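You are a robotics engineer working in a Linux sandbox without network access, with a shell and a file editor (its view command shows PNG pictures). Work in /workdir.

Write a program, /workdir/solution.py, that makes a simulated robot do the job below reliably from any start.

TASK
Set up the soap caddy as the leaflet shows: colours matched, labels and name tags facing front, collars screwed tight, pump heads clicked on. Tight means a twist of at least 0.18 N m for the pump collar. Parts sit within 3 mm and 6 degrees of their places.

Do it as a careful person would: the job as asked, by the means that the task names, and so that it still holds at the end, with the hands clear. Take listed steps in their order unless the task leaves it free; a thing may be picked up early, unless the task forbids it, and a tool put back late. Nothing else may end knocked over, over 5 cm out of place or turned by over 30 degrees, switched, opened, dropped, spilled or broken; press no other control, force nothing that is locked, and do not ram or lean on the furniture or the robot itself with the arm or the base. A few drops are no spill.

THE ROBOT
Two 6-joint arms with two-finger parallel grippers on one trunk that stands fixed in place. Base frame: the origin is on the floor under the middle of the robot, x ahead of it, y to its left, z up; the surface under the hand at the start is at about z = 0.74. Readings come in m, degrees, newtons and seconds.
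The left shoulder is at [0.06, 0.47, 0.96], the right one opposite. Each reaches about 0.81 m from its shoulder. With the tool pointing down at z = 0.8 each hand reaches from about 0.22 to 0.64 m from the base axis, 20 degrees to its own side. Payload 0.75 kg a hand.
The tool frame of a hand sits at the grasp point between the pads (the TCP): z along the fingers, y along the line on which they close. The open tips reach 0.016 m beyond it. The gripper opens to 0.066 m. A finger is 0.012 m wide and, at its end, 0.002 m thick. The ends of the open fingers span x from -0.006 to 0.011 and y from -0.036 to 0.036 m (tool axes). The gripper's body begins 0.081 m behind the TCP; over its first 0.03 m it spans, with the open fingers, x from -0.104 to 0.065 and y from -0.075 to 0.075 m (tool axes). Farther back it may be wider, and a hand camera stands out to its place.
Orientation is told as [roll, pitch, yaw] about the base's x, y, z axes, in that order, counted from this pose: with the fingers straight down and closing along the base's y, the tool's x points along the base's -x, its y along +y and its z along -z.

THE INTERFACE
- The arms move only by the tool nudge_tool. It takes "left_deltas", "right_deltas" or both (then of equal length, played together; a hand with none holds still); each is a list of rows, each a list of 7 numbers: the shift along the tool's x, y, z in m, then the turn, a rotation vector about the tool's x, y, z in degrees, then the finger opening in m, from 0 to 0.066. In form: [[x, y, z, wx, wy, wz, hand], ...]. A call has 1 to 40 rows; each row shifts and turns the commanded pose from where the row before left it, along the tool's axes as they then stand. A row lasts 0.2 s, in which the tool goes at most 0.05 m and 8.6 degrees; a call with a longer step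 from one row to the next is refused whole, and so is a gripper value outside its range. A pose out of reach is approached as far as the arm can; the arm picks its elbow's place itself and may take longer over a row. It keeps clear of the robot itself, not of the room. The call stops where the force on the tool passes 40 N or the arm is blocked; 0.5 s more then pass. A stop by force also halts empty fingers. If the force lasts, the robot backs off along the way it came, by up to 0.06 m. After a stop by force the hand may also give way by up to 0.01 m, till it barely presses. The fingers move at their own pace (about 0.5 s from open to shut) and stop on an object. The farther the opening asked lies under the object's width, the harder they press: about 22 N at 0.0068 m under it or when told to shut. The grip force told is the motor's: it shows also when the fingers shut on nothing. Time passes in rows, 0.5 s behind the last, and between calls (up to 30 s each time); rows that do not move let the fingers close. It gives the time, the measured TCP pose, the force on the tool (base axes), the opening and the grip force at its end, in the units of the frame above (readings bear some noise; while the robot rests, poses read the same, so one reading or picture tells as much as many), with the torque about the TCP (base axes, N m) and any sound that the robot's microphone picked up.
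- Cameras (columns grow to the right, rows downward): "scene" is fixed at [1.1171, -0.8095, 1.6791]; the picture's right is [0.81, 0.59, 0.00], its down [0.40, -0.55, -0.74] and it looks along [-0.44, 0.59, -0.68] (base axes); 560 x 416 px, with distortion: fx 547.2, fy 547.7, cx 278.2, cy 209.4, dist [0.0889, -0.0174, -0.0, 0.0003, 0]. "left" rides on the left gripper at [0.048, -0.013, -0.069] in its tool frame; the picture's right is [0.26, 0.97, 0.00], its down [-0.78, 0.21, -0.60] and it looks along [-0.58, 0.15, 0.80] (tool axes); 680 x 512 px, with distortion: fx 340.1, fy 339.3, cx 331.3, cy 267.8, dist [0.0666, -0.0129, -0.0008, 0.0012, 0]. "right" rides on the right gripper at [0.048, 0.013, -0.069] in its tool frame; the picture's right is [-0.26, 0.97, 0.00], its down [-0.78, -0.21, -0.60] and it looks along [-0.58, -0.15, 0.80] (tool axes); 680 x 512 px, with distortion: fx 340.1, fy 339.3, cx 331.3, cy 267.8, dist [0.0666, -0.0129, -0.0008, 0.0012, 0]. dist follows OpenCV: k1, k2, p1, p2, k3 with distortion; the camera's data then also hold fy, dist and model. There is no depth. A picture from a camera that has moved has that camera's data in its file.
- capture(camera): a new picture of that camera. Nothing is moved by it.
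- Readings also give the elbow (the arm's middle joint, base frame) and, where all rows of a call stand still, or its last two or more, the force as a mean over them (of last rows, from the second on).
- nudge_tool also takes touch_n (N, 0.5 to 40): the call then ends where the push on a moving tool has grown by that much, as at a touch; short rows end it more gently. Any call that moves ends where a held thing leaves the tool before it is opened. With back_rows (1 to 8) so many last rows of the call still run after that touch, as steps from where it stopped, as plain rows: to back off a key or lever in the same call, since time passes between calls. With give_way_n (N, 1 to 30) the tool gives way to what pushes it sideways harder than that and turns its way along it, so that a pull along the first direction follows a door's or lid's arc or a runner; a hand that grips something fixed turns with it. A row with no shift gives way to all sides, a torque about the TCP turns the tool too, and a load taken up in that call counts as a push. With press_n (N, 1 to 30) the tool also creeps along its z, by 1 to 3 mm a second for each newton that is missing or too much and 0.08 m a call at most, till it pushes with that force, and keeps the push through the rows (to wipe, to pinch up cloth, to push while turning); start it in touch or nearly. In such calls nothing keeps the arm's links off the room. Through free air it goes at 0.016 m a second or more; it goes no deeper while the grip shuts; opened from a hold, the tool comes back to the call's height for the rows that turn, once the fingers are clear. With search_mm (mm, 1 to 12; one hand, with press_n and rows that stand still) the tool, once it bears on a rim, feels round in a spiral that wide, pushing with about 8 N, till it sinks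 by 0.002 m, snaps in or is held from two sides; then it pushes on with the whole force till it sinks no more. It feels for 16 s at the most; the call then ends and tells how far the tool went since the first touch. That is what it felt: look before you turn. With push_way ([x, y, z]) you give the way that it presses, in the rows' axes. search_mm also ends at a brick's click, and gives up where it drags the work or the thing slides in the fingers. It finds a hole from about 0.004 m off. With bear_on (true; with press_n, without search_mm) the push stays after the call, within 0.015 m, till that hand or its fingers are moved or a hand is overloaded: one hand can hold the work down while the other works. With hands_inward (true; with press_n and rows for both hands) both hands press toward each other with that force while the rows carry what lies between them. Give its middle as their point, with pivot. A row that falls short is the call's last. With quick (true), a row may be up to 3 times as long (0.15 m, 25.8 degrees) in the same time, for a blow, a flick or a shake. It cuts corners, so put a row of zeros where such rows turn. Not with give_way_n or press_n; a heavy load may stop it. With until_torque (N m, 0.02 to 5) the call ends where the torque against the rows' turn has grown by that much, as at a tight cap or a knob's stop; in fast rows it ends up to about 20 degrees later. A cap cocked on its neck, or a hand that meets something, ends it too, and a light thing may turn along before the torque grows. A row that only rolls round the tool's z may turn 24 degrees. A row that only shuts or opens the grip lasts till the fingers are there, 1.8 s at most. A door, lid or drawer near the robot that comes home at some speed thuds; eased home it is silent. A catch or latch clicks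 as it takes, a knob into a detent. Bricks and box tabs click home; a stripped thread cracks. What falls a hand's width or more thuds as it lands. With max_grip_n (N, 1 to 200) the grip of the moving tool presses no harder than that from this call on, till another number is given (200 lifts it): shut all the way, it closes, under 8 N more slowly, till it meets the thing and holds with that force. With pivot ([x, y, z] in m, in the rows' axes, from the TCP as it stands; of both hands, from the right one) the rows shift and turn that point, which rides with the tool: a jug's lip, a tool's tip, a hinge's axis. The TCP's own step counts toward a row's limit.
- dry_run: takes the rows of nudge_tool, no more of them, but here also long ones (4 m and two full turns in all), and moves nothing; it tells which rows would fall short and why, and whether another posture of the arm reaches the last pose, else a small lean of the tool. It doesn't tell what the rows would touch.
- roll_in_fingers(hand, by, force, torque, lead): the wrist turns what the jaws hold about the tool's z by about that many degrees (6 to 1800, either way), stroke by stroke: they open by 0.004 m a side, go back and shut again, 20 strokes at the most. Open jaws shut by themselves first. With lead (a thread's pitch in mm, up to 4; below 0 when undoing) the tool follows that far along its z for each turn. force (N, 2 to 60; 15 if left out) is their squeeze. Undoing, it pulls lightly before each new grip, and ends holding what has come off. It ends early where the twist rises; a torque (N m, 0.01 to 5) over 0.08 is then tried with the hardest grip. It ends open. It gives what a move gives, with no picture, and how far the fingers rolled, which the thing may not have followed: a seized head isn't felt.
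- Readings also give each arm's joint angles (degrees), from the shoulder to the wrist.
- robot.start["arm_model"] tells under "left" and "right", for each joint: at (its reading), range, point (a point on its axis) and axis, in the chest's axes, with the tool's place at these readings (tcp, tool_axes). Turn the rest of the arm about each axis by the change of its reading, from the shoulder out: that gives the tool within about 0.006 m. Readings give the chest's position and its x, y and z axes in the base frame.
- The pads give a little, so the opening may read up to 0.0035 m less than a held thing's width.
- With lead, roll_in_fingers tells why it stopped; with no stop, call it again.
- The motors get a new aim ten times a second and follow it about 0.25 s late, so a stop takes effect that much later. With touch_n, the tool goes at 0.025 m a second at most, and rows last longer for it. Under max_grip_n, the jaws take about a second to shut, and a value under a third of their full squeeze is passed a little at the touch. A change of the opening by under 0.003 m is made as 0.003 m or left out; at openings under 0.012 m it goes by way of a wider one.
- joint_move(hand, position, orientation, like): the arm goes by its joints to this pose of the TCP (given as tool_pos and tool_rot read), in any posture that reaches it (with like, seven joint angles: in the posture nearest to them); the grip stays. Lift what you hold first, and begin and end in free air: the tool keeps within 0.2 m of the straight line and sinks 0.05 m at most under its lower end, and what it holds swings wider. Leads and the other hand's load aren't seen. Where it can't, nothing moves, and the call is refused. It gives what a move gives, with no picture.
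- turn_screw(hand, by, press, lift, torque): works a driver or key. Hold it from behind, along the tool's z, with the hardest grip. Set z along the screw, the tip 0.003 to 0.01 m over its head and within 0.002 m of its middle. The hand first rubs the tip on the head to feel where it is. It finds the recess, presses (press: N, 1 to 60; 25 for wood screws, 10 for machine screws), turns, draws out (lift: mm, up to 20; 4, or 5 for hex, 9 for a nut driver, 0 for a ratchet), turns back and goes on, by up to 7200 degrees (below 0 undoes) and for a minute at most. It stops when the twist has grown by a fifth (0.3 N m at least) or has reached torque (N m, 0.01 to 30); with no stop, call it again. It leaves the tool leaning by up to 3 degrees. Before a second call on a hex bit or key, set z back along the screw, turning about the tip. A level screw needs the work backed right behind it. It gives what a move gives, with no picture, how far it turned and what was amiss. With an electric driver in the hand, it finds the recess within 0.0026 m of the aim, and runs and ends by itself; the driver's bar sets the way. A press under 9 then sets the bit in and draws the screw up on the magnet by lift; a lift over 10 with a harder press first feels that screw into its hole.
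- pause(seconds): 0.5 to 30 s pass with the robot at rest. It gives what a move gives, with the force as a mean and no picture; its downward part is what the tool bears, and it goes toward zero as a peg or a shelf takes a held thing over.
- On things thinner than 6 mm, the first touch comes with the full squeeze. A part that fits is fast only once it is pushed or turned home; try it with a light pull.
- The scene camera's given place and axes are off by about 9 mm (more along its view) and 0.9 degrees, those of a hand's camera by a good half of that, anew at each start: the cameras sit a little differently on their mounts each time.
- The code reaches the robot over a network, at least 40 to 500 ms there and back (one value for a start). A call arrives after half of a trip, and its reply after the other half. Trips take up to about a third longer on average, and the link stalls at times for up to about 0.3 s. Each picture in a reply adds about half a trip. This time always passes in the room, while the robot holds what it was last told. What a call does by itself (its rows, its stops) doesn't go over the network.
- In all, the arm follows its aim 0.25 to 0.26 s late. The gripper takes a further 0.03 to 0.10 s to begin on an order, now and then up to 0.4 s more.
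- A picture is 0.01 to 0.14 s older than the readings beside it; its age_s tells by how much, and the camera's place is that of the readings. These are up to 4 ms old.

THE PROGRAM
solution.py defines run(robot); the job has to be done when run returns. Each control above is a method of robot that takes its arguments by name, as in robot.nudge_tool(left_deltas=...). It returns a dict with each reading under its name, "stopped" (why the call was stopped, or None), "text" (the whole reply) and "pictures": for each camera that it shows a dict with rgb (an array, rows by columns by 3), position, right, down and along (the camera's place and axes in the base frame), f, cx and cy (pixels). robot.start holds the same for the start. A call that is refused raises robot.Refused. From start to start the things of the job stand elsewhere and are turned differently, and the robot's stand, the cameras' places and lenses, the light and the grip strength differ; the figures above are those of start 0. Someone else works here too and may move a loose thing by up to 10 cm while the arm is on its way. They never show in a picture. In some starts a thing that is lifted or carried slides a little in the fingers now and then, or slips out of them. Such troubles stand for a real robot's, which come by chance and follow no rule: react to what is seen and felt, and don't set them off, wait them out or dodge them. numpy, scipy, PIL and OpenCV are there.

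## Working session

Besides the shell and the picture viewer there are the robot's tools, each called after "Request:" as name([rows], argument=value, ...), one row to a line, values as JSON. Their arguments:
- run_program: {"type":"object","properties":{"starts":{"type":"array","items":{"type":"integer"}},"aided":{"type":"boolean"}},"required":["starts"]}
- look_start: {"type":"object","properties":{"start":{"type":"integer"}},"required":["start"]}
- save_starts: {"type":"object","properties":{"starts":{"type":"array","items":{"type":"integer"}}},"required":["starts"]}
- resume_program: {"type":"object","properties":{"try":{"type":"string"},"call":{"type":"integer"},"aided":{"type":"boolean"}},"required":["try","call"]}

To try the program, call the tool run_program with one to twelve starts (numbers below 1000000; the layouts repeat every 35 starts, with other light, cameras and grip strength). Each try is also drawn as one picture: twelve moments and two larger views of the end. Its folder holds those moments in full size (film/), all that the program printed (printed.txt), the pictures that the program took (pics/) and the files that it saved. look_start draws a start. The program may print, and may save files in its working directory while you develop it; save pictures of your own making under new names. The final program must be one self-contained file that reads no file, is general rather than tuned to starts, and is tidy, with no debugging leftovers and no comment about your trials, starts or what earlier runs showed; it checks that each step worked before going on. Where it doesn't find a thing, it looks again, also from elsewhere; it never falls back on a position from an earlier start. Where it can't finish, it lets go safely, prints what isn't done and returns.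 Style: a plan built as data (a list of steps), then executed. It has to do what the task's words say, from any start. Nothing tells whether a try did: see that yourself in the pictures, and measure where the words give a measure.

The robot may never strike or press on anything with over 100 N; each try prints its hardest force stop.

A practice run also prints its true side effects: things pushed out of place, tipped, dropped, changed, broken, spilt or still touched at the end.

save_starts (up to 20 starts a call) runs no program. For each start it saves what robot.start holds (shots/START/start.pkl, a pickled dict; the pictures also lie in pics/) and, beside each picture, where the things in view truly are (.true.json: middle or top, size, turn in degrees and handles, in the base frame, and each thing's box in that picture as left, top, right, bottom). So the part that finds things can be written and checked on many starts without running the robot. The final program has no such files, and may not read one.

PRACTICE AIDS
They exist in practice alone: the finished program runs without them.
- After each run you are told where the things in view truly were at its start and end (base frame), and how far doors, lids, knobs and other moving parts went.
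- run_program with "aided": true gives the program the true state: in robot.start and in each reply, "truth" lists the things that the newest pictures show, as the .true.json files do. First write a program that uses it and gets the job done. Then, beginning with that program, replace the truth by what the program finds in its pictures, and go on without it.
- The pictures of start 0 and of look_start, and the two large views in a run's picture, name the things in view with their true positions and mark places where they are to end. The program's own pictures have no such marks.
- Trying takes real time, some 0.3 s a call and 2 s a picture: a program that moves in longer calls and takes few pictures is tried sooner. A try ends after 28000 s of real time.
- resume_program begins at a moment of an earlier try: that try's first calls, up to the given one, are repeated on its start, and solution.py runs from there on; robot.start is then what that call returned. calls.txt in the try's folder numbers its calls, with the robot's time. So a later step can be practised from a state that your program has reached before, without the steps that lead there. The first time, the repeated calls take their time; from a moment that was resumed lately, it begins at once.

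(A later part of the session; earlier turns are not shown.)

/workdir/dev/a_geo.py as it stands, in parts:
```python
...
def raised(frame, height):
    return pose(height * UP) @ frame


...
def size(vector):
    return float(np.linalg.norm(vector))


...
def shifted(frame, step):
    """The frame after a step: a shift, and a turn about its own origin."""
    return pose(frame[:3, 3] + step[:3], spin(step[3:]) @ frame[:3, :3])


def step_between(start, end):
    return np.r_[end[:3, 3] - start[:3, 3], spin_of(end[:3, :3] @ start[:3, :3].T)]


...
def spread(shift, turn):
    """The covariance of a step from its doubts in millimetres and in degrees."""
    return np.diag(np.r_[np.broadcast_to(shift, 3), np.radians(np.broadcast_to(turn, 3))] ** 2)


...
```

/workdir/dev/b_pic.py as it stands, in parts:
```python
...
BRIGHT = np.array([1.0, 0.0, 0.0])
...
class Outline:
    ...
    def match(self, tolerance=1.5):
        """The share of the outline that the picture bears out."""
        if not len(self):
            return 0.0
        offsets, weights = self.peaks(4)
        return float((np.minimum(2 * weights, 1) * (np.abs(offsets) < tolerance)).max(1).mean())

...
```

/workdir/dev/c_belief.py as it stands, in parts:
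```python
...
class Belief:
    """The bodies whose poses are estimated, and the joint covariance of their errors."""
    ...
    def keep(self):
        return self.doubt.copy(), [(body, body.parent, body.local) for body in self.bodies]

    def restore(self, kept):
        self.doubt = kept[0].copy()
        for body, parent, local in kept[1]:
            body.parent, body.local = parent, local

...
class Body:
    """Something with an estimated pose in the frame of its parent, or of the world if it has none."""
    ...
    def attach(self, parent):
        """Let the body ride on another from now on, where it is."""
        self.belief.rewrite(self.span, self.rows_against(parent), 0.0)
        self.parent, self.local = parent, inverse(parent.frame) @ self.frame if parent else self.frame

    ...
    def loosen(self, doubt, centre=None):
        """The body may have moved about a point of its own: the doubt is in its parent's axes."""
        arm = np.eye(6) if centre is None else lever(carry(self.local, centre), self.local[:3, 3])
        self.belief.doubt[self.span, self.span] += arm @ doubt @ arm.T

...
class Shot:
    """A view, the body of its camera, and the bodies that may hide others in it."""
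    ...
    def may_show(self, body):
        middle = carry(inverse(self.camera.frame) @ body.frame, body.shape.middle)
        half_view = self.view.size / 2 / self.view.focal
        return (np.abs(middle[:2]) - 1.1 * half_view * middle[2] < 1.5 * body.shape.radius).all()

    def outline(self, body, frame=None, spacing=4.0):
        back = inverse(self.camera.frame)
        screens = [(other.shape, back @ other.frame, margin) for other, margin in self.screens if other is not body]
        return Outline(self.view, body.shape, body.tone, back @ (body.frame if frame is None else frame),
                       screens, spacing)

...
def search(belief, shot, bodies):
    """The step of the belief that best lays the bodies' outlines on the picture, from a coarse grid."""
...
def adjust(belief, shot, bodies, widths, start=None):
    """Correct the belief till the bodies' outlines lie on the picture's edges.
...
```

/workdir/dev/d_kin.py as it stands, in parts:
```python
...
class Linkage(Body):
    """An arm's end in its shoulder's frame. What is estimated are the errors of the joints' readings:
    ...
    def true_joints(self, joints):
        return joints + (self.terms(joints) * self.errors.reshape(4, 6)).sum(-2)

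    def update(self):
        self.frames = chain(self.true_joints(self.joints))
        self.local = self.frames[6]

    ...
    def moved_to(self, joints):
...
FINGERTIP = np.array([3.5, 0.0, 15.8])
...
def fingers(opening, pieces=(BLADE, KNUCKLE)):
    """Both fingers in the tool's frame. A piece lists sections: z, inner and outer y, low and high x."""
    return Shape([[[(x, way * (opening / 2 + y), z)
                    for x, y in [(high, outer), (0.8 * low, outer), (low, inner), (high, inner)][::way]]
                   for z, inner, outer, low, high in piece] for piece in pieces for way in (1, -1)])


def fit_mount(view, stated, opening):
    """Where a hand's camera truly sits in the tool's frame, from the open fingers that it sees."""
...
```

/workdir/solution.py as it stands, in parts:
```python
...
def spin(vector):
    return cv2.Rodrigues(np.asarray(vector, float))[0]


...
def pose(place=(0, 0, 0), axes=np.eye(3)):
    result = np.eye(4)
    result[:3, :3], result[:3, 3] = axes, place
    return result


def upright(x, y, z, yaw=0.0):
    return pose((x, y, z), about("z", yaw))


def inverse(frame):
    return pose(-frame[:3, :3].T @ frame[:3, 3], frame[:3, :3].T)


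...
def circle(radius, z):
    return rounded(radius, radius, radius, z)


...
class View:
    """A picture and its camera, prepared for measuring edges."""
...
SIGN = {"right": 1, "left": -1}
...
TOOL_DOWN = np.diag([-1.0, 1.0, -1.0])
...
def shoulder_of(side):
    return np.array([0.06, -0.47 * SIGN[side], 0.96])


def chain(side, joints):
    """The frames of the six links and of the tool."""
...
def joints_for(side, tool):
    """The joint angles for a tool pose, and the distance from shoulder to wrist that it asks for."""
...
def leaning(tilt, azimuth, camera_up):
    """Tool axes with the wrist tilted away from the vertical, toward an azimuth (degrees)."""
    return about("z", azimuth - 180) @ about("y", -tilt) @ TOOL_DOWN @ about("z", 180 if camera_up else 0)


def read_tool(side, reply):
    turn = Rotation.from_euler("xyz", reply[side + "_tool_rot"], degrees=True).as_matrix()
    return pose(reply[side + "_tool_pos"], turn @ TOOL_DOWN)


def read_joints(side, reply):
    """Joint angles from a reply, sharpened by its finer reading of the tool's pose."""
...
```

```bash
cd /workdir && cat > dev/f_arm.py <<'E'


# ---------------------------------------------------------------------- moving a soft arm

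class Trouble(Exception):
    """A step did not go as it should."""


def between(start, end, share):
    return shifted(start, share * step_between(start, end))


class Arm:
    """One arm. Its joints trail their aims by an amount that depends on the way they last moved, so
    every aim is set ahead by that lag, and the lag is learnt from the readings."""

    LAG = np.radians([[0.1, 0.5, 0.85, 0.12, 0.25, 0.12], [-0.1, -0.5, 0.1, -0.12, -0.1, -0.12]])

    def __init__(self, robot, belief, stand, side):
        self.robot, self.side, self.held = robot, side, None
        self.reply, self.joints = robot.start, read_joints(side, robot.start)
        self.aim, self.ways, self.learnt = self.joints, np.zeros(6, int), np.zeros((2, 6))
        self.opening = self.width = 1000 * robot.start[side + "_gripper_width"]
        self.shoulder = Body(belief, stand, shoulder_of(side), spread(6, 0.5))
        self.linkage = Linkage(belief, self.shoulder, self.joints)
        self.tool = Body(belief, self.linkage, np.eye(4), spread(1, 0.3), fingers(self.width))
        view = View(robot.start["pictures"][side])
        self.stated_mount = inverse(read_tool(side, robot.start)) @ view.stated
        self.camera = Body(belief, self.tool, fit_mount(view, self.stated_mount, self.width)[0], spread(0.2, 0.06))

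    @property
    def frame(self):
        return self.tool.frame

    def solve(self, tools):
        """The joint readings at which the tool truly has these poses, and the wrist's distances."""
        true, span = joints_for(inverse(self.shoulder.frame) @ tools @ inverse(self.tool.local))
        return 2 * true - self.linkage.true_joints(2 * true - self.linkage.true_joints(true)) + (
            self.linkage.true_joints(true) - true) * -1, span

    def lag(self, joints, ways):
        """How far each joint rests from its aim after moving down (way 0) or up (way 1)."""
        frames = chain(joints)
        load = 0.022 * size(frames[2][:2, 3]) + 0.0105 * size(frames[4][:2, 3] + 0.7 * (frames[6] - frames[4])[:2, 3])
        lag = self.LAG + self.learnt
        lag[:, 1] += np.radians([0.16, 0.1]) * load
        return lag[ways, np.arange(6)]

    def note(self, reply):
        self.reply, self.width = reply, 1000 * reply[self.side + "_gripper_width"]
        self.tool.shape = fingers(self.width)
        self.joints = read_joints(self.side, reply)
        self.linkage.moved_to(self.joints)

    def send(self, aims, still=0, **options):
        """Play aims of the joints as rows of the tool; False if the robot stopped on the way."""
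        rows, last = [], chain(self.aim)[6]
        for aim in aims:
            target = chain(aim)[6]
            step = step_between(np.eye(4), inverse(last) @ target)
            count = int(max(size(step[:3]) / 48, np.degrees(size(step[3:])) / 8.4)) + 1
            start = last
            for k in range(count):
                now = between(start, target, (k + 1) / count)
                step = step_between(np.eye(4), inverse(last) @ now)
                rows.append(np.r_[step[:3] / 1000, np.degrees(step[3:]), self.opening / 1000].tolist())
                last = now
        rows += [[0.0] * 6 + [self.opening / 1000]] * still
        for first in range(0, len(rows), 40):
            self.note(self.robot.nudge_tool(**{self.side + "_deltas": rows[first:first + 40]}, **options))
            if self.reply["stopped"]:
                self.aim = self.joints
                return False
        self.aim = aims[-1] if aims else self.aim
        return True

    def follow(self, path, exact=True, free=True, **options):
        """Move through joint angles. If exact, a joint that reverses first takes up its lag.
        free: nothing is touched, so that what is missed at the end is lag."""
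        aims, last, first_ways = [], self.joints, self.ways
        moved = np.zeros(6, bool)
        for joints in path:
            moving = np.abs(joints - last) > np.radians(0.02)
            ways = np.where(moving, joints > last, self.ways).astype(int)
            if exact and (ways != self.ways)[:3].any():
                aims.append(last - self.lag(last, ways))
            aims.append(joints - self.lag(joints, ways))
            last, self.ways, moved = np.where(moving, joints, last), ways, moved | moving
        if not self.send(aims, **options):
            return False
        if free:
            miss = np.clip(self.joints - path[-1], -0.01, 0.01)
            self.learnt[self.ways, np.arange(6)] += 0.35 * miss * moved
            self.learnt[1 - self.ways, np.arange(6)] += 0.15 * miss * moved
        return True

    def line(self, *targets, pace=25.0, **options):
        """Move the tool along straight lines, by about pace millimetres a row."""
        tools, last = [], self.frame
        for target in targets:
            step = step_between(last, target)
            count = int(max(size(step[:3]), 250 * size(step[3:])) / pace) + 1
            tools += [between(last, target, (k + 1) / count) for k in range(count)]
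            last = target
        return self.follow(list(self.solve(np.array(tools))[0]), **options)

    def grip(self, opening, **options):
        self.opening = float(opening)
        return self.send([], still=1, **options)

    def reset_aim(self):
        """Give the robot an absolute aim, so that the rows which follow start from a known one."""
        self.aim = self.joints - self.lag(self.joints, self.ways)
        tool, sign = shoulder_of(self.side) @ chain(self.aim)[6], SIGN[self.side]
        self.note(self.robot.joint_move(
            hand=self.side, position=(tool[:3, 3] / 1000).tolist(),
            orientation=Rotation.from_matrix(tool[:3, :3] @ TOOL_DOWN).as_euler("xyz", degrees=True).tolist(),
            like=np.insert(np.degrees(self.aim) * [sign, 1, 1, sign, 1, sign], 2, 0).tolist()))
E
python3 - <<'E'
s=open('/workdir/dev/f_arm.py').read()
a=s.index("        return 2 * true - self.linkage"); b=s.index("    def lag(")
s=s[:a]+'''        joints = true
        for _ in range(2):
            joints = joints + true - self.linkage.true_joints(joints)
        return joints, span

'''+s[b:]
s=s.replace("aims, last, first_ways = [], self.joints, self.ways\n        moved = np.zeros(6, bool)","aims, last, moved = [], self.joints, np.zeros(6, bool)")
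s=s.replace("load = 0.022 * size(frames[2][:2, 3]) + 0.0105 * size(frames[4][:2, 3] + 0.7 * (frames[6] - frames[4])[:2, 3])","heading = frames[0][:3, 0]\n        load = heading @ (0.006 * frames[2] + 0.0105 * frames[4] + 0.004 * frames[6])[:3, 3]")
open('/workdir/dev/f_arm.py','w').write(s)
E
cat > dev/g_cell.py <<'E'


# ---------------------------------------------------------------------- the table and what is on it

class Thing(Body):
    def __init__(self, belief, kind, local, doubt, colour=None, tone=None):
        super().__init__(belief, None, local, doubt, SHAPES[kind], TONES[colour] if colour else tone)
        self.kind, self.colour, self.lost = kind, colour, False

    def __str__(self):
        return f"{self.colour} {self.kind}" if self.colour else self.kind


def flat(shift, turn):
    """The doubt of something that stands on a level surface."""
    return spread((shift, shift, 0.05), (0.05, 0.05, turn))


class Cell:
    """The robot, the kit, and looking at the kit."""

    def __init__(self, robot, stand):
        self.robot, self.belief = robot, Belief()
        self.stand = Body(self.belief, None, stand, spread((4, 4, 3), (0.2, 0.2, 0.5)))
        self.arms = {side: Arm(robot, self.belief, self.stand, side) for side in SIGN}
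        self.things = []

    def add(self, kind, local, doubt, colour=None, tone=None):
        self.things.append(Thing(self.belief, kind, local, doubt, colour, tone))
        return self.things[-1]

    def all(self, kind, colour=None):
        return [thing for thing in self.things if thing.kind == kind and colour in (None, thing.colour)]

    def shot(self, arm):
        view = View(self.robot.capture(camera=arm.side)["pictures"][arm.side])
        arm.joints = joints_for(inverse(shoulder_of(arm.side)) @ view.stated @ inverse(arm.stated_mount))[0]
        arm.linkage.moved_to(arm.joints)
        shot = Shot(view, arm.camera)
        shot.screens = [(arm.tool, 1.0)] + [(thing, 0.4) for thing in self.things
                                            if thing.kind != "tray" and not thing.lost and shot.may_show(thing)]
        return shot

    def fit(self, shot, things):
        """Fit things to a picture. Returns how well each that should show there matches."""
        shown = [thing for thing in things if not thing.lost and shot.may_show(thing)
                 and len(shot.outline(thing)) >= 12]
        kept, used, matches = self.belief.keep(), shown, {}
        while used:
            start = search(self.belief, shot, used)
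            adjust(self.belief, shot, used, (4, 3, 2, 1.4, 1) if start.any() else (2.5, 1.6, 1.2, 1), start)
            matches.update({thing: shot.outline(thing).match() for thing in used})
            if min(matches[thing] for thing in used) > 0.45:
                break
            self.belief.restore(kept)
            worst = min(matches[thing] for thing in used)
            used = [thing for thing in used if matches[thing] > min(0.45, worst + 0.1)]
        return matches

    def look(self, arm, things=None):
        self.last_shot = self.shot(arm)
        return self.fit(self.last_shot, self.things if things is None else things)
E
cat > dev/x_dbg.py <<'E'


import pickle, time, os, sys
np.set_printoptions(precision=2,suppress=True,linewidth=220)
D=np.degrees
def mm(x): return np.r_[x[:3],D(x[3:])]
NPIC=[0]
def overlay(shot,things,name,k=1):
    im=shot.view.rgb.copy()
    for t in things:
        if getattr(t,'lost',False) or not shot.may_show(t): continue
        for p in shot.outline(t,spacing=5.).pixels: cv2.circle(im,tuple((p*8).astype(int)),5,(255,0,0) if getattr(t,'colour',0)!='orange' else (0,0,255),-1,cv2.LINE_AA,3)
    NPIC[0]+=1; cv2.putText(im,f'{NPIC[0]} {name}',(5,20),0,.6,(255,255,0),2)
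    cv2.imwrite(f'o{NPIC[0]:03d}.jpg',im[...,::-1],[1,92])
_note=Arm.note
def note(self,reply):
    _note(self,reply)
    extra=[l for l in reply['text'].split('\n') if not l.startswith(('left_','right_','time','chest','right joints','left joints','stops so far'))]
    if extra: print('      !',reply['time'],extra)
Arm.note=note
def state(a): s=a.side; r=a.reply; return f"t={r['time']} F={np.array(r[s+'_ft_force'])} M={np.array(r[s+'_moment'])} w={a.width:.1f}/{r[s+'_finger_force']}"
def kit_of(truth):
    b=np.mean([t['centre'] for t in truth if t['name']=='square pump bottle'],0)*1000; p=np.mean([t['centre'] for t in truth if t['name']=='dip tube pump'],0)*1000
    d=p-b; yaw=np.arctan2(d[1],d[0])-np.arctan2(580,-22); R=spin([0,0,yaw]); o=b+R@[40,290,0]; o[2]=740
    return pose(o,R)
def truth_cell(robot):
    K=kit_of(robot.start['truth']); cell=Cell(robot,inverse(K)); cell.K=K
    cell.add('caddy',upright(30,0,0),flat(8,2),tone=WARM)
    for y in(-290,290): cell.add('tray',upright(50,y,0),flat(.3,.05),tone=WARM)
    cell.add('rack',upright(-62,290,0),flat(.3,.1)); cell.add('leaflet',upright(0,0,0),flat(2,.5))
    for i,(k,yw,hy) in enumerate(zip((-1,0,1),(4,8,-6),(15,-10,0))):
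        for kind,x,cols,a in(('bottle',-40,('purple','teal','orange'),yw),('tag',55,('orange','purple','teal'),0),('clip',130.3,('teal','orange','purple'),0)):
            cell.add(kind,upright(x,-290+k*85,4,a),flat(.5,1),cols[i])
        cell.add('pump',upright(-62,290+k*72,8),spread((1.5,1.5,.2),(1,1,0)),tone=BRIGHT)
        cell.add('collar',upright(35,290+k*85,4),flat(.5,0))
        cell.add('head',upright(115,290+k*85,4,hy),flat(.5,2),tone=-BRIGHT)
    return cell
def look(cell,arm,name,things=None):
    t=time.process_time(); before=arm.frame; m=cell.look(arm,things)
    print('   look',NPIC[0]+1,name,'tool',mm(step_between(before,arm.frame)),' '.join(f'{k}:{v:.2f}' for k,v in m.items() if v<.7 or k is arm.held),f'{time.process_time()-t:.1f}s')
    overlay(cell.last_shot,cell.things,name); return m
def save_state(cell,name):
    r=cell.robot; cell.robot=None; cell.last_shot=None
    for a in cell.arms.values(): a.robot=None; a.reply={k:v for k,v in a.reply.items() if k!='pictures'}
    import copy
    pickle.dump(dump(cell),open(name+'.pkl','wb')); cell.robot=r
    for a in cell.arms.values(): a.robot=r
    print('SAVED',name,'call',r.calls)
def dump(cell):
    import io
    class P(pickle.Pickler):
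        def persistent_id(self,o):
            if isinstance(o,type) and globals().get(o.__name__) is o and o.__module__==Cell.__module__: return ('class',o.__name__)
            if isinstance(o,Shape):
                for k,v in SHAPES.items():
                    if v is o: return ('shape',k)
    f=io.BytesIO(); P(f).dump(cell); return f.getvalue()
def load_state(path,robot):
    import io
    class U(pickle.Unpickler):
        def persistent_load(self,p): return globals()[p[1]] if p[0]=='class' else SHAPES[p[1]]
    cell=U(io.BytesIO(pickle.load(open(path,'rb')))).load(); cell.robot=robot
    for a in cell.arms.values(): a.robot=robot
    return cell
class Counted:
    def __init__(s,r): s.r=r; s.calls=0; s.start=r.start; s.Refused=r.Refused
    def __getattr__(s,n):
        f=getattr(s.r,n)
        def g(**k): s.calls+=1; return f(**k)
        return g
def sweep(arm,T,**kw):
    q=arm.solve(T)[0]; a=arm.joints; n=int(max(size(T[:3,3]-arm.frame[:3,3])/35,D(np.abs(q-a)).max()/6))+1
    return arm.follow([a+(q-a)*(k+1)/n for k in range(n)],exact=False,**kw)
def settle(arm,T,n=4,tol=.5,**kw):
    for i in range(n):
        arm.line(T() if callable(T) else T,**kw); e=mm(step_between(T() if callable(T) else T,arm.frame)); print('   settle',e,D(arm.joints-arm.aim))
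        if size(e[:3])<tol: break
E
cat > build.sh <<'E'
#!/bin/bash
# build.sh [experiment file]
cd /workdir
if [ -n "$1" ]; then cat dev/[a-w]_*.py dev/x_dbg.py $1 > solution.py; else cat dev/[a-w]_*.py > solution.py; fi
python3 -m py_compile solution.py
E
chmod +x build.sh; mkdir -p exp; cat runs/007_start7/calls.txt | head -8
cat > exp/e5.py <<'E'
def grasp(point,axes,depth=3.):
    return pose(np.array(point)-axes@(FINGERTIP-[0,0,depth]),axes)
def run(robot):
    robot=Counted(robot); cell=truth_cell(robot); R=cell.arms['right']; L=cell.arms['left']; B=cell.belief
    caddy=cell.all('caddy')[0]
    for a,g in((R,-1),(L,1)):
        a.reset_aim(); print(state(a))
        sweep(a,pose((0,g*280,290),leaning(0,180,0))); look(cell,a,'a')
        sweep(a,pose((40,g*240,240),leaning(0,180,0))); look(cell,a,'b')
        sweep(a,pose((80,g*270,230),leaning(20,180,1))); look(cell,a,'c')
        sweep(a,pose((40,g*110,230),leaning(30,180-g*20,1))); look(cell,a,'d')
        sweep(a,pose((60,g*290,230),leaning(10,180,1))); look(cell,a,'e')
    save_state(cell,'s0')
    tag=cell.all('tag','teal')[0]
    G=grasp((0,0,30),leaning(20,180,1))
    R.grip(60); R.line(raised(tag.frame@G,50)); look(cell,R,'hover')
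    for i in range(3):
        settle(R,raised(tag.frame@G,20-4*i),3,.1); look(cell,R,'hover')
    settle(R,tag.frame@G,2); look(cell,R,'at')
    R.grip(0); print(state(R)); R.grip(0); print(state(R))
    tag.attach(R.tool); R.held=tag; tag.loosen(spread(1,2))
    look(cell,R,'gripped')
    R.line(raised(R.frame,30),pace=10); print(state(R)); look(cell,R,'lifted'); print(mm(step_between(inverse(G),tag.local)))
    goal=lambda h: caddy.frame@upright(SLOT_X,-72,CADDY_TOP+h)@inverse(tag.local)
    R.line(raised(R.frame,30),goal(40)); look(cell,R,'over')
    settle(R,lambda:goal(8),2); look(cell,R,'over')
    settle(R,lambda:goal(3),3,.4); look(cell,R,'over'); print('rel',mm(step_between(upright(SLOT_X,-72,CADDY_TOP),inverse(caddy.frame)@tag.frame)))
    save_state(cell,'s1')
    for h in(1,-2,-5,-8,-12,-16,-20,-24):
        R.line(goal(h),pace=2,free=False); e=mm(step_between(goal(h),R.frame)); print(h,e,state(R)); tag.loosen(spread(.3,1),(0,0,30))
        look(cell,R,f'in{h}'); print('rel',mm(step_between(upright(SLOT_X,-72,CADDY_TOP),inverse(caddy.frame)@tag.frame)))
        if e[2]>6: break
    R.grip(60); tag.attach(caddy); R.held=None; tag.loosen(spread(1,2)); R.line(raised(R.frame,30)); look(cell,R,'after'); print('rel',mm(step_between(upright(SLOT_X,-72,CADDY_TOP),tag.local)))
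    save_state(cell,'s2')
E
./build.sh exp/e5.py
```

```text
1 1.3 s joint_move
2 2.8 s joint_move
3 4.1 s nudge_tool
4 4.4 s capture
5 6.3 s nudge_tool
6 6.7 s capture
7 8.5 s nudge_tool
8 8.8 s capture
```

Request:
run_program(starts=[7], aided=true)

```text
start 7: the program ran to its end; ended at 91 s after 73 calls; force stops 0; side effects: none; picture: runs/008_start7/film.png
truly, at the start (base frame, m): square pump bottle middle [0.429, -0.317, 0.803], turned 98.0 degrees; name tag middle [0.524, -0.232, 0.762], turned 90.0 degrees; dip tube pump middle [0.41, 0.191, 0.819], turned 90.0 degrees; lock clip middle [0.605, -0.403, 0.75], turned 90.0 degrees; square pump bottle middle [0.429, -0.232, 0.803], turned 84.0 degrees; name tag middle [0.523, -0.402, 0.762], turned 90.0 degrees; dip tube pump middle [0.41, 0.263, 0.819], turned 90.0 degrees; lock clip middle [0.606, -0.318, 0.75], turned 90.0 degrees; square pump bottle middle [0.428, -0.402, 0.803], turned 94.0 degrees; name tag middle [0.524, -0.317, 0.762], turned 90.0 degrees; dip tube pump middle [0.411, 0.335, 0.819], turned 90.0 degrees; lock clip middle [0.606, -0.233, 0.75], turned 90.0 degrees; pump collar middle [0.507, 0.178, 0.752], turned 90.0 degrees; press-on pump head middle [0.6, 0.181, 0.754], turned 105.0 degrees; pump collar middle [0.507, 0.263, 0.752], turned 90.0 degrees; press-on pump head middle [0.601, 0.26, 0.754], turned 80.0 degrees
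truly, at the end (base frame, m): square pump bottle middle [0.429, -0.317, 0.803], turned 98.0 degrees; name tag middle [0.524, -0.232, 0.762], turned 90.0 degrees; dip tube pump middle [0.41, 0.191, 0.819], turned 90.0 degrees; lock clip middle [0.605, -0.403, 0.75], turned 90.0 degrees; square pump bottle middle [0.43, -0.231, 0.803], turned 84.0 degrees; name tag middle [0.523, -0.402, 0.762], turned 90.0 degrees; dip tube pump middle [0.41, 0.263, 0.819], turned 90.0 degrees; lock clip middle [0.606, -0.318, 0.75], turned 90.0 degrees; square pump bottle middle [0.428, -0.402, 0.803], turned 94.0 degrees; name tag middle [0.524, -0.317, 0.762], turned 90.0 degrees; dip tube pump middle [0.411, 0.335, 0.819], turned 90.0 degrees; lock clip middle [0.606, -0.233, 0.75], turned 90.0 degrees; pump collar middle [0.507, 0.178, 0.752], turned 90.0 degrees; press-on pump head middle [0.6, 0.181, 0.754], turned 105.0 degrees; pump collar middle [0.507, 0.263, 0.752], turned 90.0 degrees; press-on pump head middle [0.601, 0.26, 0.754], turned 80.0 degrees
13  0.01] [-0.24  0.38  0.63  0.35 -0.31 -0.48]
   settle [ 0.54  0.37  1.23  0.32 -0.1  -0.03] [-0.27  0.32  0.7   0.42 -0.4  -0.46]
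   look 20 over tool [-1.71  0.06 -0.32  0.03 -0.1  -0.05] caddy:0.10 tray:0.38 orange bottle:0.12 teal tag:0.06 0.1s
rel [-1.02  0.69  3.93  0.35 -0.2  -0.07]
SAVED s1 call 54
1 [-1.65 -0.55 -1.01 -0.24  0.29 -0.18] t=73.2 F=[-4.1 -4.   1.1] M=[-0.03  0.01 -0.02] w=0.0/19.0
   look 21 in1 tool [-0.1   3.17  2.8   0.92 -0.45  0.1 ] caddy:0.10 orange bottle:0.21 teal tag:0.22 0.1s
rel [-1.54  3.06  2.94  0.68 -0.18 -0.08]
-2 [ 0.68  0.67  1.82  0.   -0.23 -0.03] t=75.1 F=[-1.2 -1.4  1.2] M=[0.08 0.   0.02] w=0.0/18.8
   look 22 in-2 tool [-0.22  0.91  2.37  0.5  -0.3  -0.08] caddy:0.09 orange bottle:0.14 teal tag:0.17 0.1s
rel [ 0.91  1.9   2.35  0.49 -0.53 -0.11]
-5 [ 0.89 -0.22  2.86 -0.01 -0.05 -0.15] t=77.2 F=[ 0.  -1.   1.9] M=[-0.05  0.08 -0.02] w=0.0/19.1
   look 23 in-5 tool [-0.87  0.22 -1.23  0.25 -0.01 -0.03] caddy:0.09 orange bottle:0.15 teal tag:0.26 0.1s
rel [ 0.1   0.1  -3.26  0.25 -0.06 -0.19]
-8 [ 1.22  1.82  3.07  0.35 -0.23  0.04] t=79.5 F=[0.4 0.7 1.7] M=[-0.07  0.08 -0.07] w=0.0/19.1
   look 24 in-8 tool [-1.17  0.04 -2.01  0.08 -0.05 -0.12] caddy:0.10 orange bottle:0.18 teal tag:0.10 0.1s
rel [ 0.31  2.14 -6.85  0.43 -0.27 -0.08]
-12 [-0.99 -2.67 -3.05 -0.53  0.11 -0.08] t=81.7 F=[1.3 0.8 1.1] M=[-0.11  0.1  -0.06] w=0.0/19.0
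   look 25 in-12 tool [-1.13  2.29  2.92  0.53 -0.28 -0.01] caddy:0.08 orange bottle:0.17 teal tag:0.29 0.1s
rel [ -1.96  -0.45 -12.01   0.01  -0.18  -0.1 ]
-16 [-1.84 -2.16 -1.83 -0.67  0.41 -0.16] t=83.8 F=[-4.6 -4.4  0.7] M=[-0.03  0.06 -0.04] w=0.0/18.8
   look 26 in-16 tool [-1.44  0.26 -2.32  0.14  0.02 -0.12] caddy:0.07 orange bottle:0.16 teal tag:0.42 0.1s
rel [ -3.59  -2.35 -20.16  -0.52   0.44  -0.28]
-20 [-0.49 -0.36 -0.88 -0.24  0.2  -0.21] t=85.5 F=[-4.9 -4.8  1.5] M=[-0.06 -0.01  0.  ] w=0.0/19.0
   look 27 in-20 tool [-1.97 -0.03 -3.33 -0.1   0.07 -0.1 ] caddy:0.07 orange bottle:0.23 teal tag:0.09 0.1s
rel [ -2.65  -0.68 -24.26  -0.35   0.28  -0.3 ]
-24 [ 0.21  0.65 -0.23 -0.3   0.21 -0.02] t=87.2 F=[-4.4 -3.1  1.3] M=[-0.08  0.09 -0.06] w=0.0/18.7
   look 28 in-24 tool [-1.84  1.75  1.93  0.19 -0.26 -0.18] caddy:0.07 orange bottle:0.17 teal tag:0.10 0.1s
rel [ -1.59   2.33 -22.36  -0.12  -0.04  -0.2 ]
   look 29 after tool [ 0.7   1.08 -1.16  0.66 -0.61  0.36] caddy:0.14 leaflet:0.01 teal tag:0.04 0.2s
rel [  0.76   2.71 -21.97  -0.08  -0.15  -0.18]
SAVED s2 call 73
```

```bash
cd /workdir/runs/008_start7 && head -50 printed.txt | cut -c1-260; cat > /workdir/tmp/ov.py <<'E'
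import sys,glob,cv2,numpy as np
# ov.py run i j k ... [-z scale] [-c x,y,size]
a=sys.argv[1:]; run=glob.glob('/workdir/runs/%03d_*'%int(a[0]))[0]; z=.75; crop=None; ids=[]; cols=None
i=1
while i<len(a):
    if a[i]=='-z': z=float(a[i+1]); i+=2
    elif a[i]=='-n': cols=int(a[i+1]); i+=2
    elif a[i]=='-c': crop=list(map(int,a[i+1].split(','))); i+=2
    elif ':' in a[i]: p=list(map(int,a[i].split(':'))); ids+=list(range(p[0],p[1]+1,*p[2:])); i+=1
    else: ids.append(int(a[i])); i+=1
ims=[]
for k in ids:
    im=cv2.imread(f'{run}/o{k:03d}.jpg')
    if im is None: continue
    if crop:
        x,y,s=crop; im=im[max(y-s//2,0):y+s//2,max(x-s//2,0):x+s//2].copy()
    im=cv2.resize(im,None,fx=z,fy=z,interpolation=cv2.INTER_CUBIC if z>1 else cv2.INTER_AREA)
    if crop: cv2.putText(im,str(k),(5,18),0,.6,(0,255,255),2)
    ims.append(im)
h=max(i.shape[0] for i in ims); w=max(i.shape[1] for i in ims); cols=cols or max(1,min(len(ims),1600//w)); rows=-(-len(ims)//cols)
M=np.zeros((rows*h,cols*w,3),np.uint8)
for k,i in enumerate(ims): M[k//cols*h:k//cols*h+i.shape[0],k%cols*w:k%cols*w+i.shape[1]]=i
cv2.imwrite('/workdir/tmp/a.png',M)
E
python3 /workdir/tmp/ov.py 8 1 2 4 6 11 15
```

```text
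t=1.7 F=[ 1.1  2.1 -1.3] M=[-0.09  0.07 -0.03] w=65.9/0.2
   look 1 a tool [-0.77  3.97  1.55  1.08 -2.42 -2.32] caddy:0.50 orange tag:0.66 orange clip:0.62 0.3s
   look 2 b tool [ 0.46 -0.06 -1.    0.04  0.06 -0.15] caddy:0.47 orange clip:0.49 orange bottle:0.67 0.2s
   look 3 c tool [ 0.19 -1.3  -0.54  0.1   0.21  0.09] caddy:0.63 orange clip:0.47 0.2s
   look 4 d tool [-6.28 -2.81  2.77  0.83 -0.91  0.29] caddy:0.09 tray:0.28 leaflet:0.30 pump:0.01 collar:0.21 head:0.25 orange clip:0.20 orange bottle:0.19 0.6s
   look 5 e tool [ 6.13 -1.54 -2.23 -1.33 -1.8  -0.33] caddy:0.60 orange tag:0.24 purple tag:0.18 orange clip:0.59 0.3s
t=19.9 F=[ 0.1  0.7 -1.5] M=[-0.03 -0.1   0.01] w=65.9/0.1
   look 6 a tool [ 0.22  1.59 -0.47  1.89 -1.57 -1.35] caddy:0.22 rack:0.19 collar:0.18 head:0.09 pump:0.00 collar:0.08 head:0.05 pump:0.25 collar:0.13 1.1s
   look 7 b tool [ 4.25 -0.01  1.56 -0.11  0.47  0.16] caddy:0.47 0.1s
   look 8 c tool [ 0.54  0.26 -0.24 -0.37  0.05  0.07] caddy:0.70 pump:0.65 pump:0.64 0.2s
   look 9 d tool [ 0.3  -0.98 -1.15  0.28 -0.21  0.1 ] caddy:0.50 purple clip:0.68 0.2s
   look 10 e tool [-0.25 -0.72  0.17 -0.12  0.03  0.04] caddy:0.61 pump:0.70 0.2s
SAVED s0 call 22
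   look 11 hover tool [-7.89 -0.57 -9.21  0.28 -0.13  0.35] caddy:0.20 leaflet:0.05 purple tag:0.01 orange bottle:0.26 teal tag:0.02 purple clip:0.20 0.2s
   settle [-0.92  3.2   1.01  0.13  0.26 -0.36] [0.32 0.44 0.35 0.22 0.86 0.03]
   settle [0.23 1.55 0.26 0.   0.06 0.03] [ 0.23  2.06 -0.46  0.41  0.76  0.01]
   settle [ 0.18  1.48  0.36 -0.02  0.05  0.03] [ 0.28  2.08 -0.55  0.41  0.86 -0.19]
   look 12 hover tool [-6.41 -0.71 -2.07  0.73 -0.37  0.32] caddy:0.12 purple tag:0.02 orange bottle:0.12 teal tag:0.00 purple clip:0.02 0.2s
   settle [ 0.07 -0.95 -0.17 -0.16  0.14  0.07] [ 0.1   0.44  0.52  0.4   0.04 -0.26]
   settle [-0.19 -0.5  -1.05  0.05 -0.05  0.17] [-0.08  2.04 -0.11  0.33  0.29 -0.39]
   settle [-0.03 -0.64 -0.22 -0.12 -0.03 -0.12] [-0.04  2.04  0.65  0.08 -0.05 -0.04]
   look 13 hover tool [-2.96 -1.47  3.77  0.36 -0.54  0.03] caddy:0.01 purple tag:0.03 orange bottle:0.09 teal tag:0.01 purple clip:0.01 0.2s
   settle [-0.16 -0.82  0.63 -0.05  0.04 -0.06] [ 0.08  0.29  0.68 -0.07 -0.02 -0.11]
   settle [ 1.    1.02  1.43  0.09 -0.15  0.04] [-0.01  0.36  0.38 -0.02  0.64 -0.26]
   settle [ 1.17  1.43  1.32  0.01 -0.21  0.49] [ 0.18  0.38 -0.56  0.38  0.56 -0.74]
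   look 14 hover tool [-2.95 -1.8   3.43  0.07 -0.31  0.14] caddy:0.02 purple tag:0.02 orange bottle:0.07 teal tag:0.01 purple clip:0.01 0.1s
   settle [ 0.03 -0.37 -0.7   0.16  0.05 -0.29] [ 0.07  0.43  0.52  0.33  0.34 -0.25]
   settle [ 1.54 -0.1   0.3   0.09 -0.17 -0.36] [-0.1   2.15  0.24  0.07 -0.06  0.29]
   look 15 at tool [-3.43 -0.64  1.57  0.25 -0.34  0.24] caddy:0.07 purple tag:0.00 orange bottle:0.12 teal tag:0.00 purple clip:0.00 0.1s
t=58.4 F=[ 2.9  2.1 -1.8] M=[-0.08  0.01  0.02] w=0.0/19.0
t=59.3 F=[ 3.2  1.7 -1.5] M=[-0.07  0.01  0.01] w=0.0/18.5
   look 16 gripped tool [-0.55  0.41 -0.04 -0.1  -0.21  0.17] caddy:0.05 teal bottle:0.00 purple tag:0.00 teal tag:0.00 purple clip:0.00 0.1s
t=61.4 F=[ 0.8  0.6 -2.5] M=[ 0.07 -0.09  0.05] w=0.0/18.6
   look 17 lifted tool [-1.83  0.46 -0.23  0.07 -0.34  0.25] caddy:0.08 teal bottle:0.00 purple tag:0.00 teal tag:0.02 purple clip:0.00 0.1s
[-0.74  0.09  2.72 -0.47 -0.46 -0.02]
   look 18 over tool [ 0.09 -5.34 -6.09 -0.61  0.11 -0.66] caddy:0.13 tray:0.00 orange bottle:0.08 teal tag:0.28 0.2s
   settle [ 0.75 -0.77 -0.65 -0.02  0.12 -0.23] [-0.19  0.78 -0.62  0.19  0.72 -0.32]
   settle [-0.46 -1.34 -3.15 -0.26  0.22  0.  ] [-0.17  2.55 -0.28  0.16  0.53 -0.04]
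   look 19 over tool [-0.84 -0.19  2.48  0.25 -0.26 -0.14] caddy:0.12 orange bottle:0.12 teal tag:0.17 0.1s
   settle [ 1.29  0.72  3.03  0.57 -0.43  0.2 ] [-0.24  0.24  0.84  0.04 -0.17 -0.16]
   settle [ 0.73  0.41  1.45  0.3  -0.13  0.01] [-0.24  0.38  0.63  0.35 -0.31 -0.48]
   settle [ 0.54  0.37  1.23  0.32 -0.1  -0.03] [-0.27  0.32  0.7   0.42 -0.4  -0.46]
   look 20 over tool [-1.71  0.06 -0.32  0.03 -0.1  -0.05] caddy:0.10 tray:0.38 orange bottle:0.12 teal tag:0.06 0.1s
rel [-1.02  0.69  3.93  0.35 -0.2  -0.07]
SAVED s1 call 54
1 [-1.65 -0.55 -1.01 -0.24  0.29 -0.18] t=73.2 F=[-4.1 -4.   1.1] M=[-0.03  0.01 -0.02] w=0.0/19.0
   look 21 in1 tool [-0.1   3.17  2.8   0.92 -0.45  0.1 ] caddy:0.10 orange bottle:0.21 teal tag:0.22 0.1s
rel [-1.54  3.06  2.94  0.68 -0.18 -0.08]
-2 [ 0.68  0.67  1.82  0.   -0.23 -0.03] t=75.1 F=[-1.2 -1.4  1.2] M=[0.08 0.   0.02] w=0.0/18.8
   look 22 in-2 tool [-0.22  0.91  2.37  0.5  -0.3  -0.08] caddy:0.09 orange bottle:0.14 teal tag:0.17 0.1s
```

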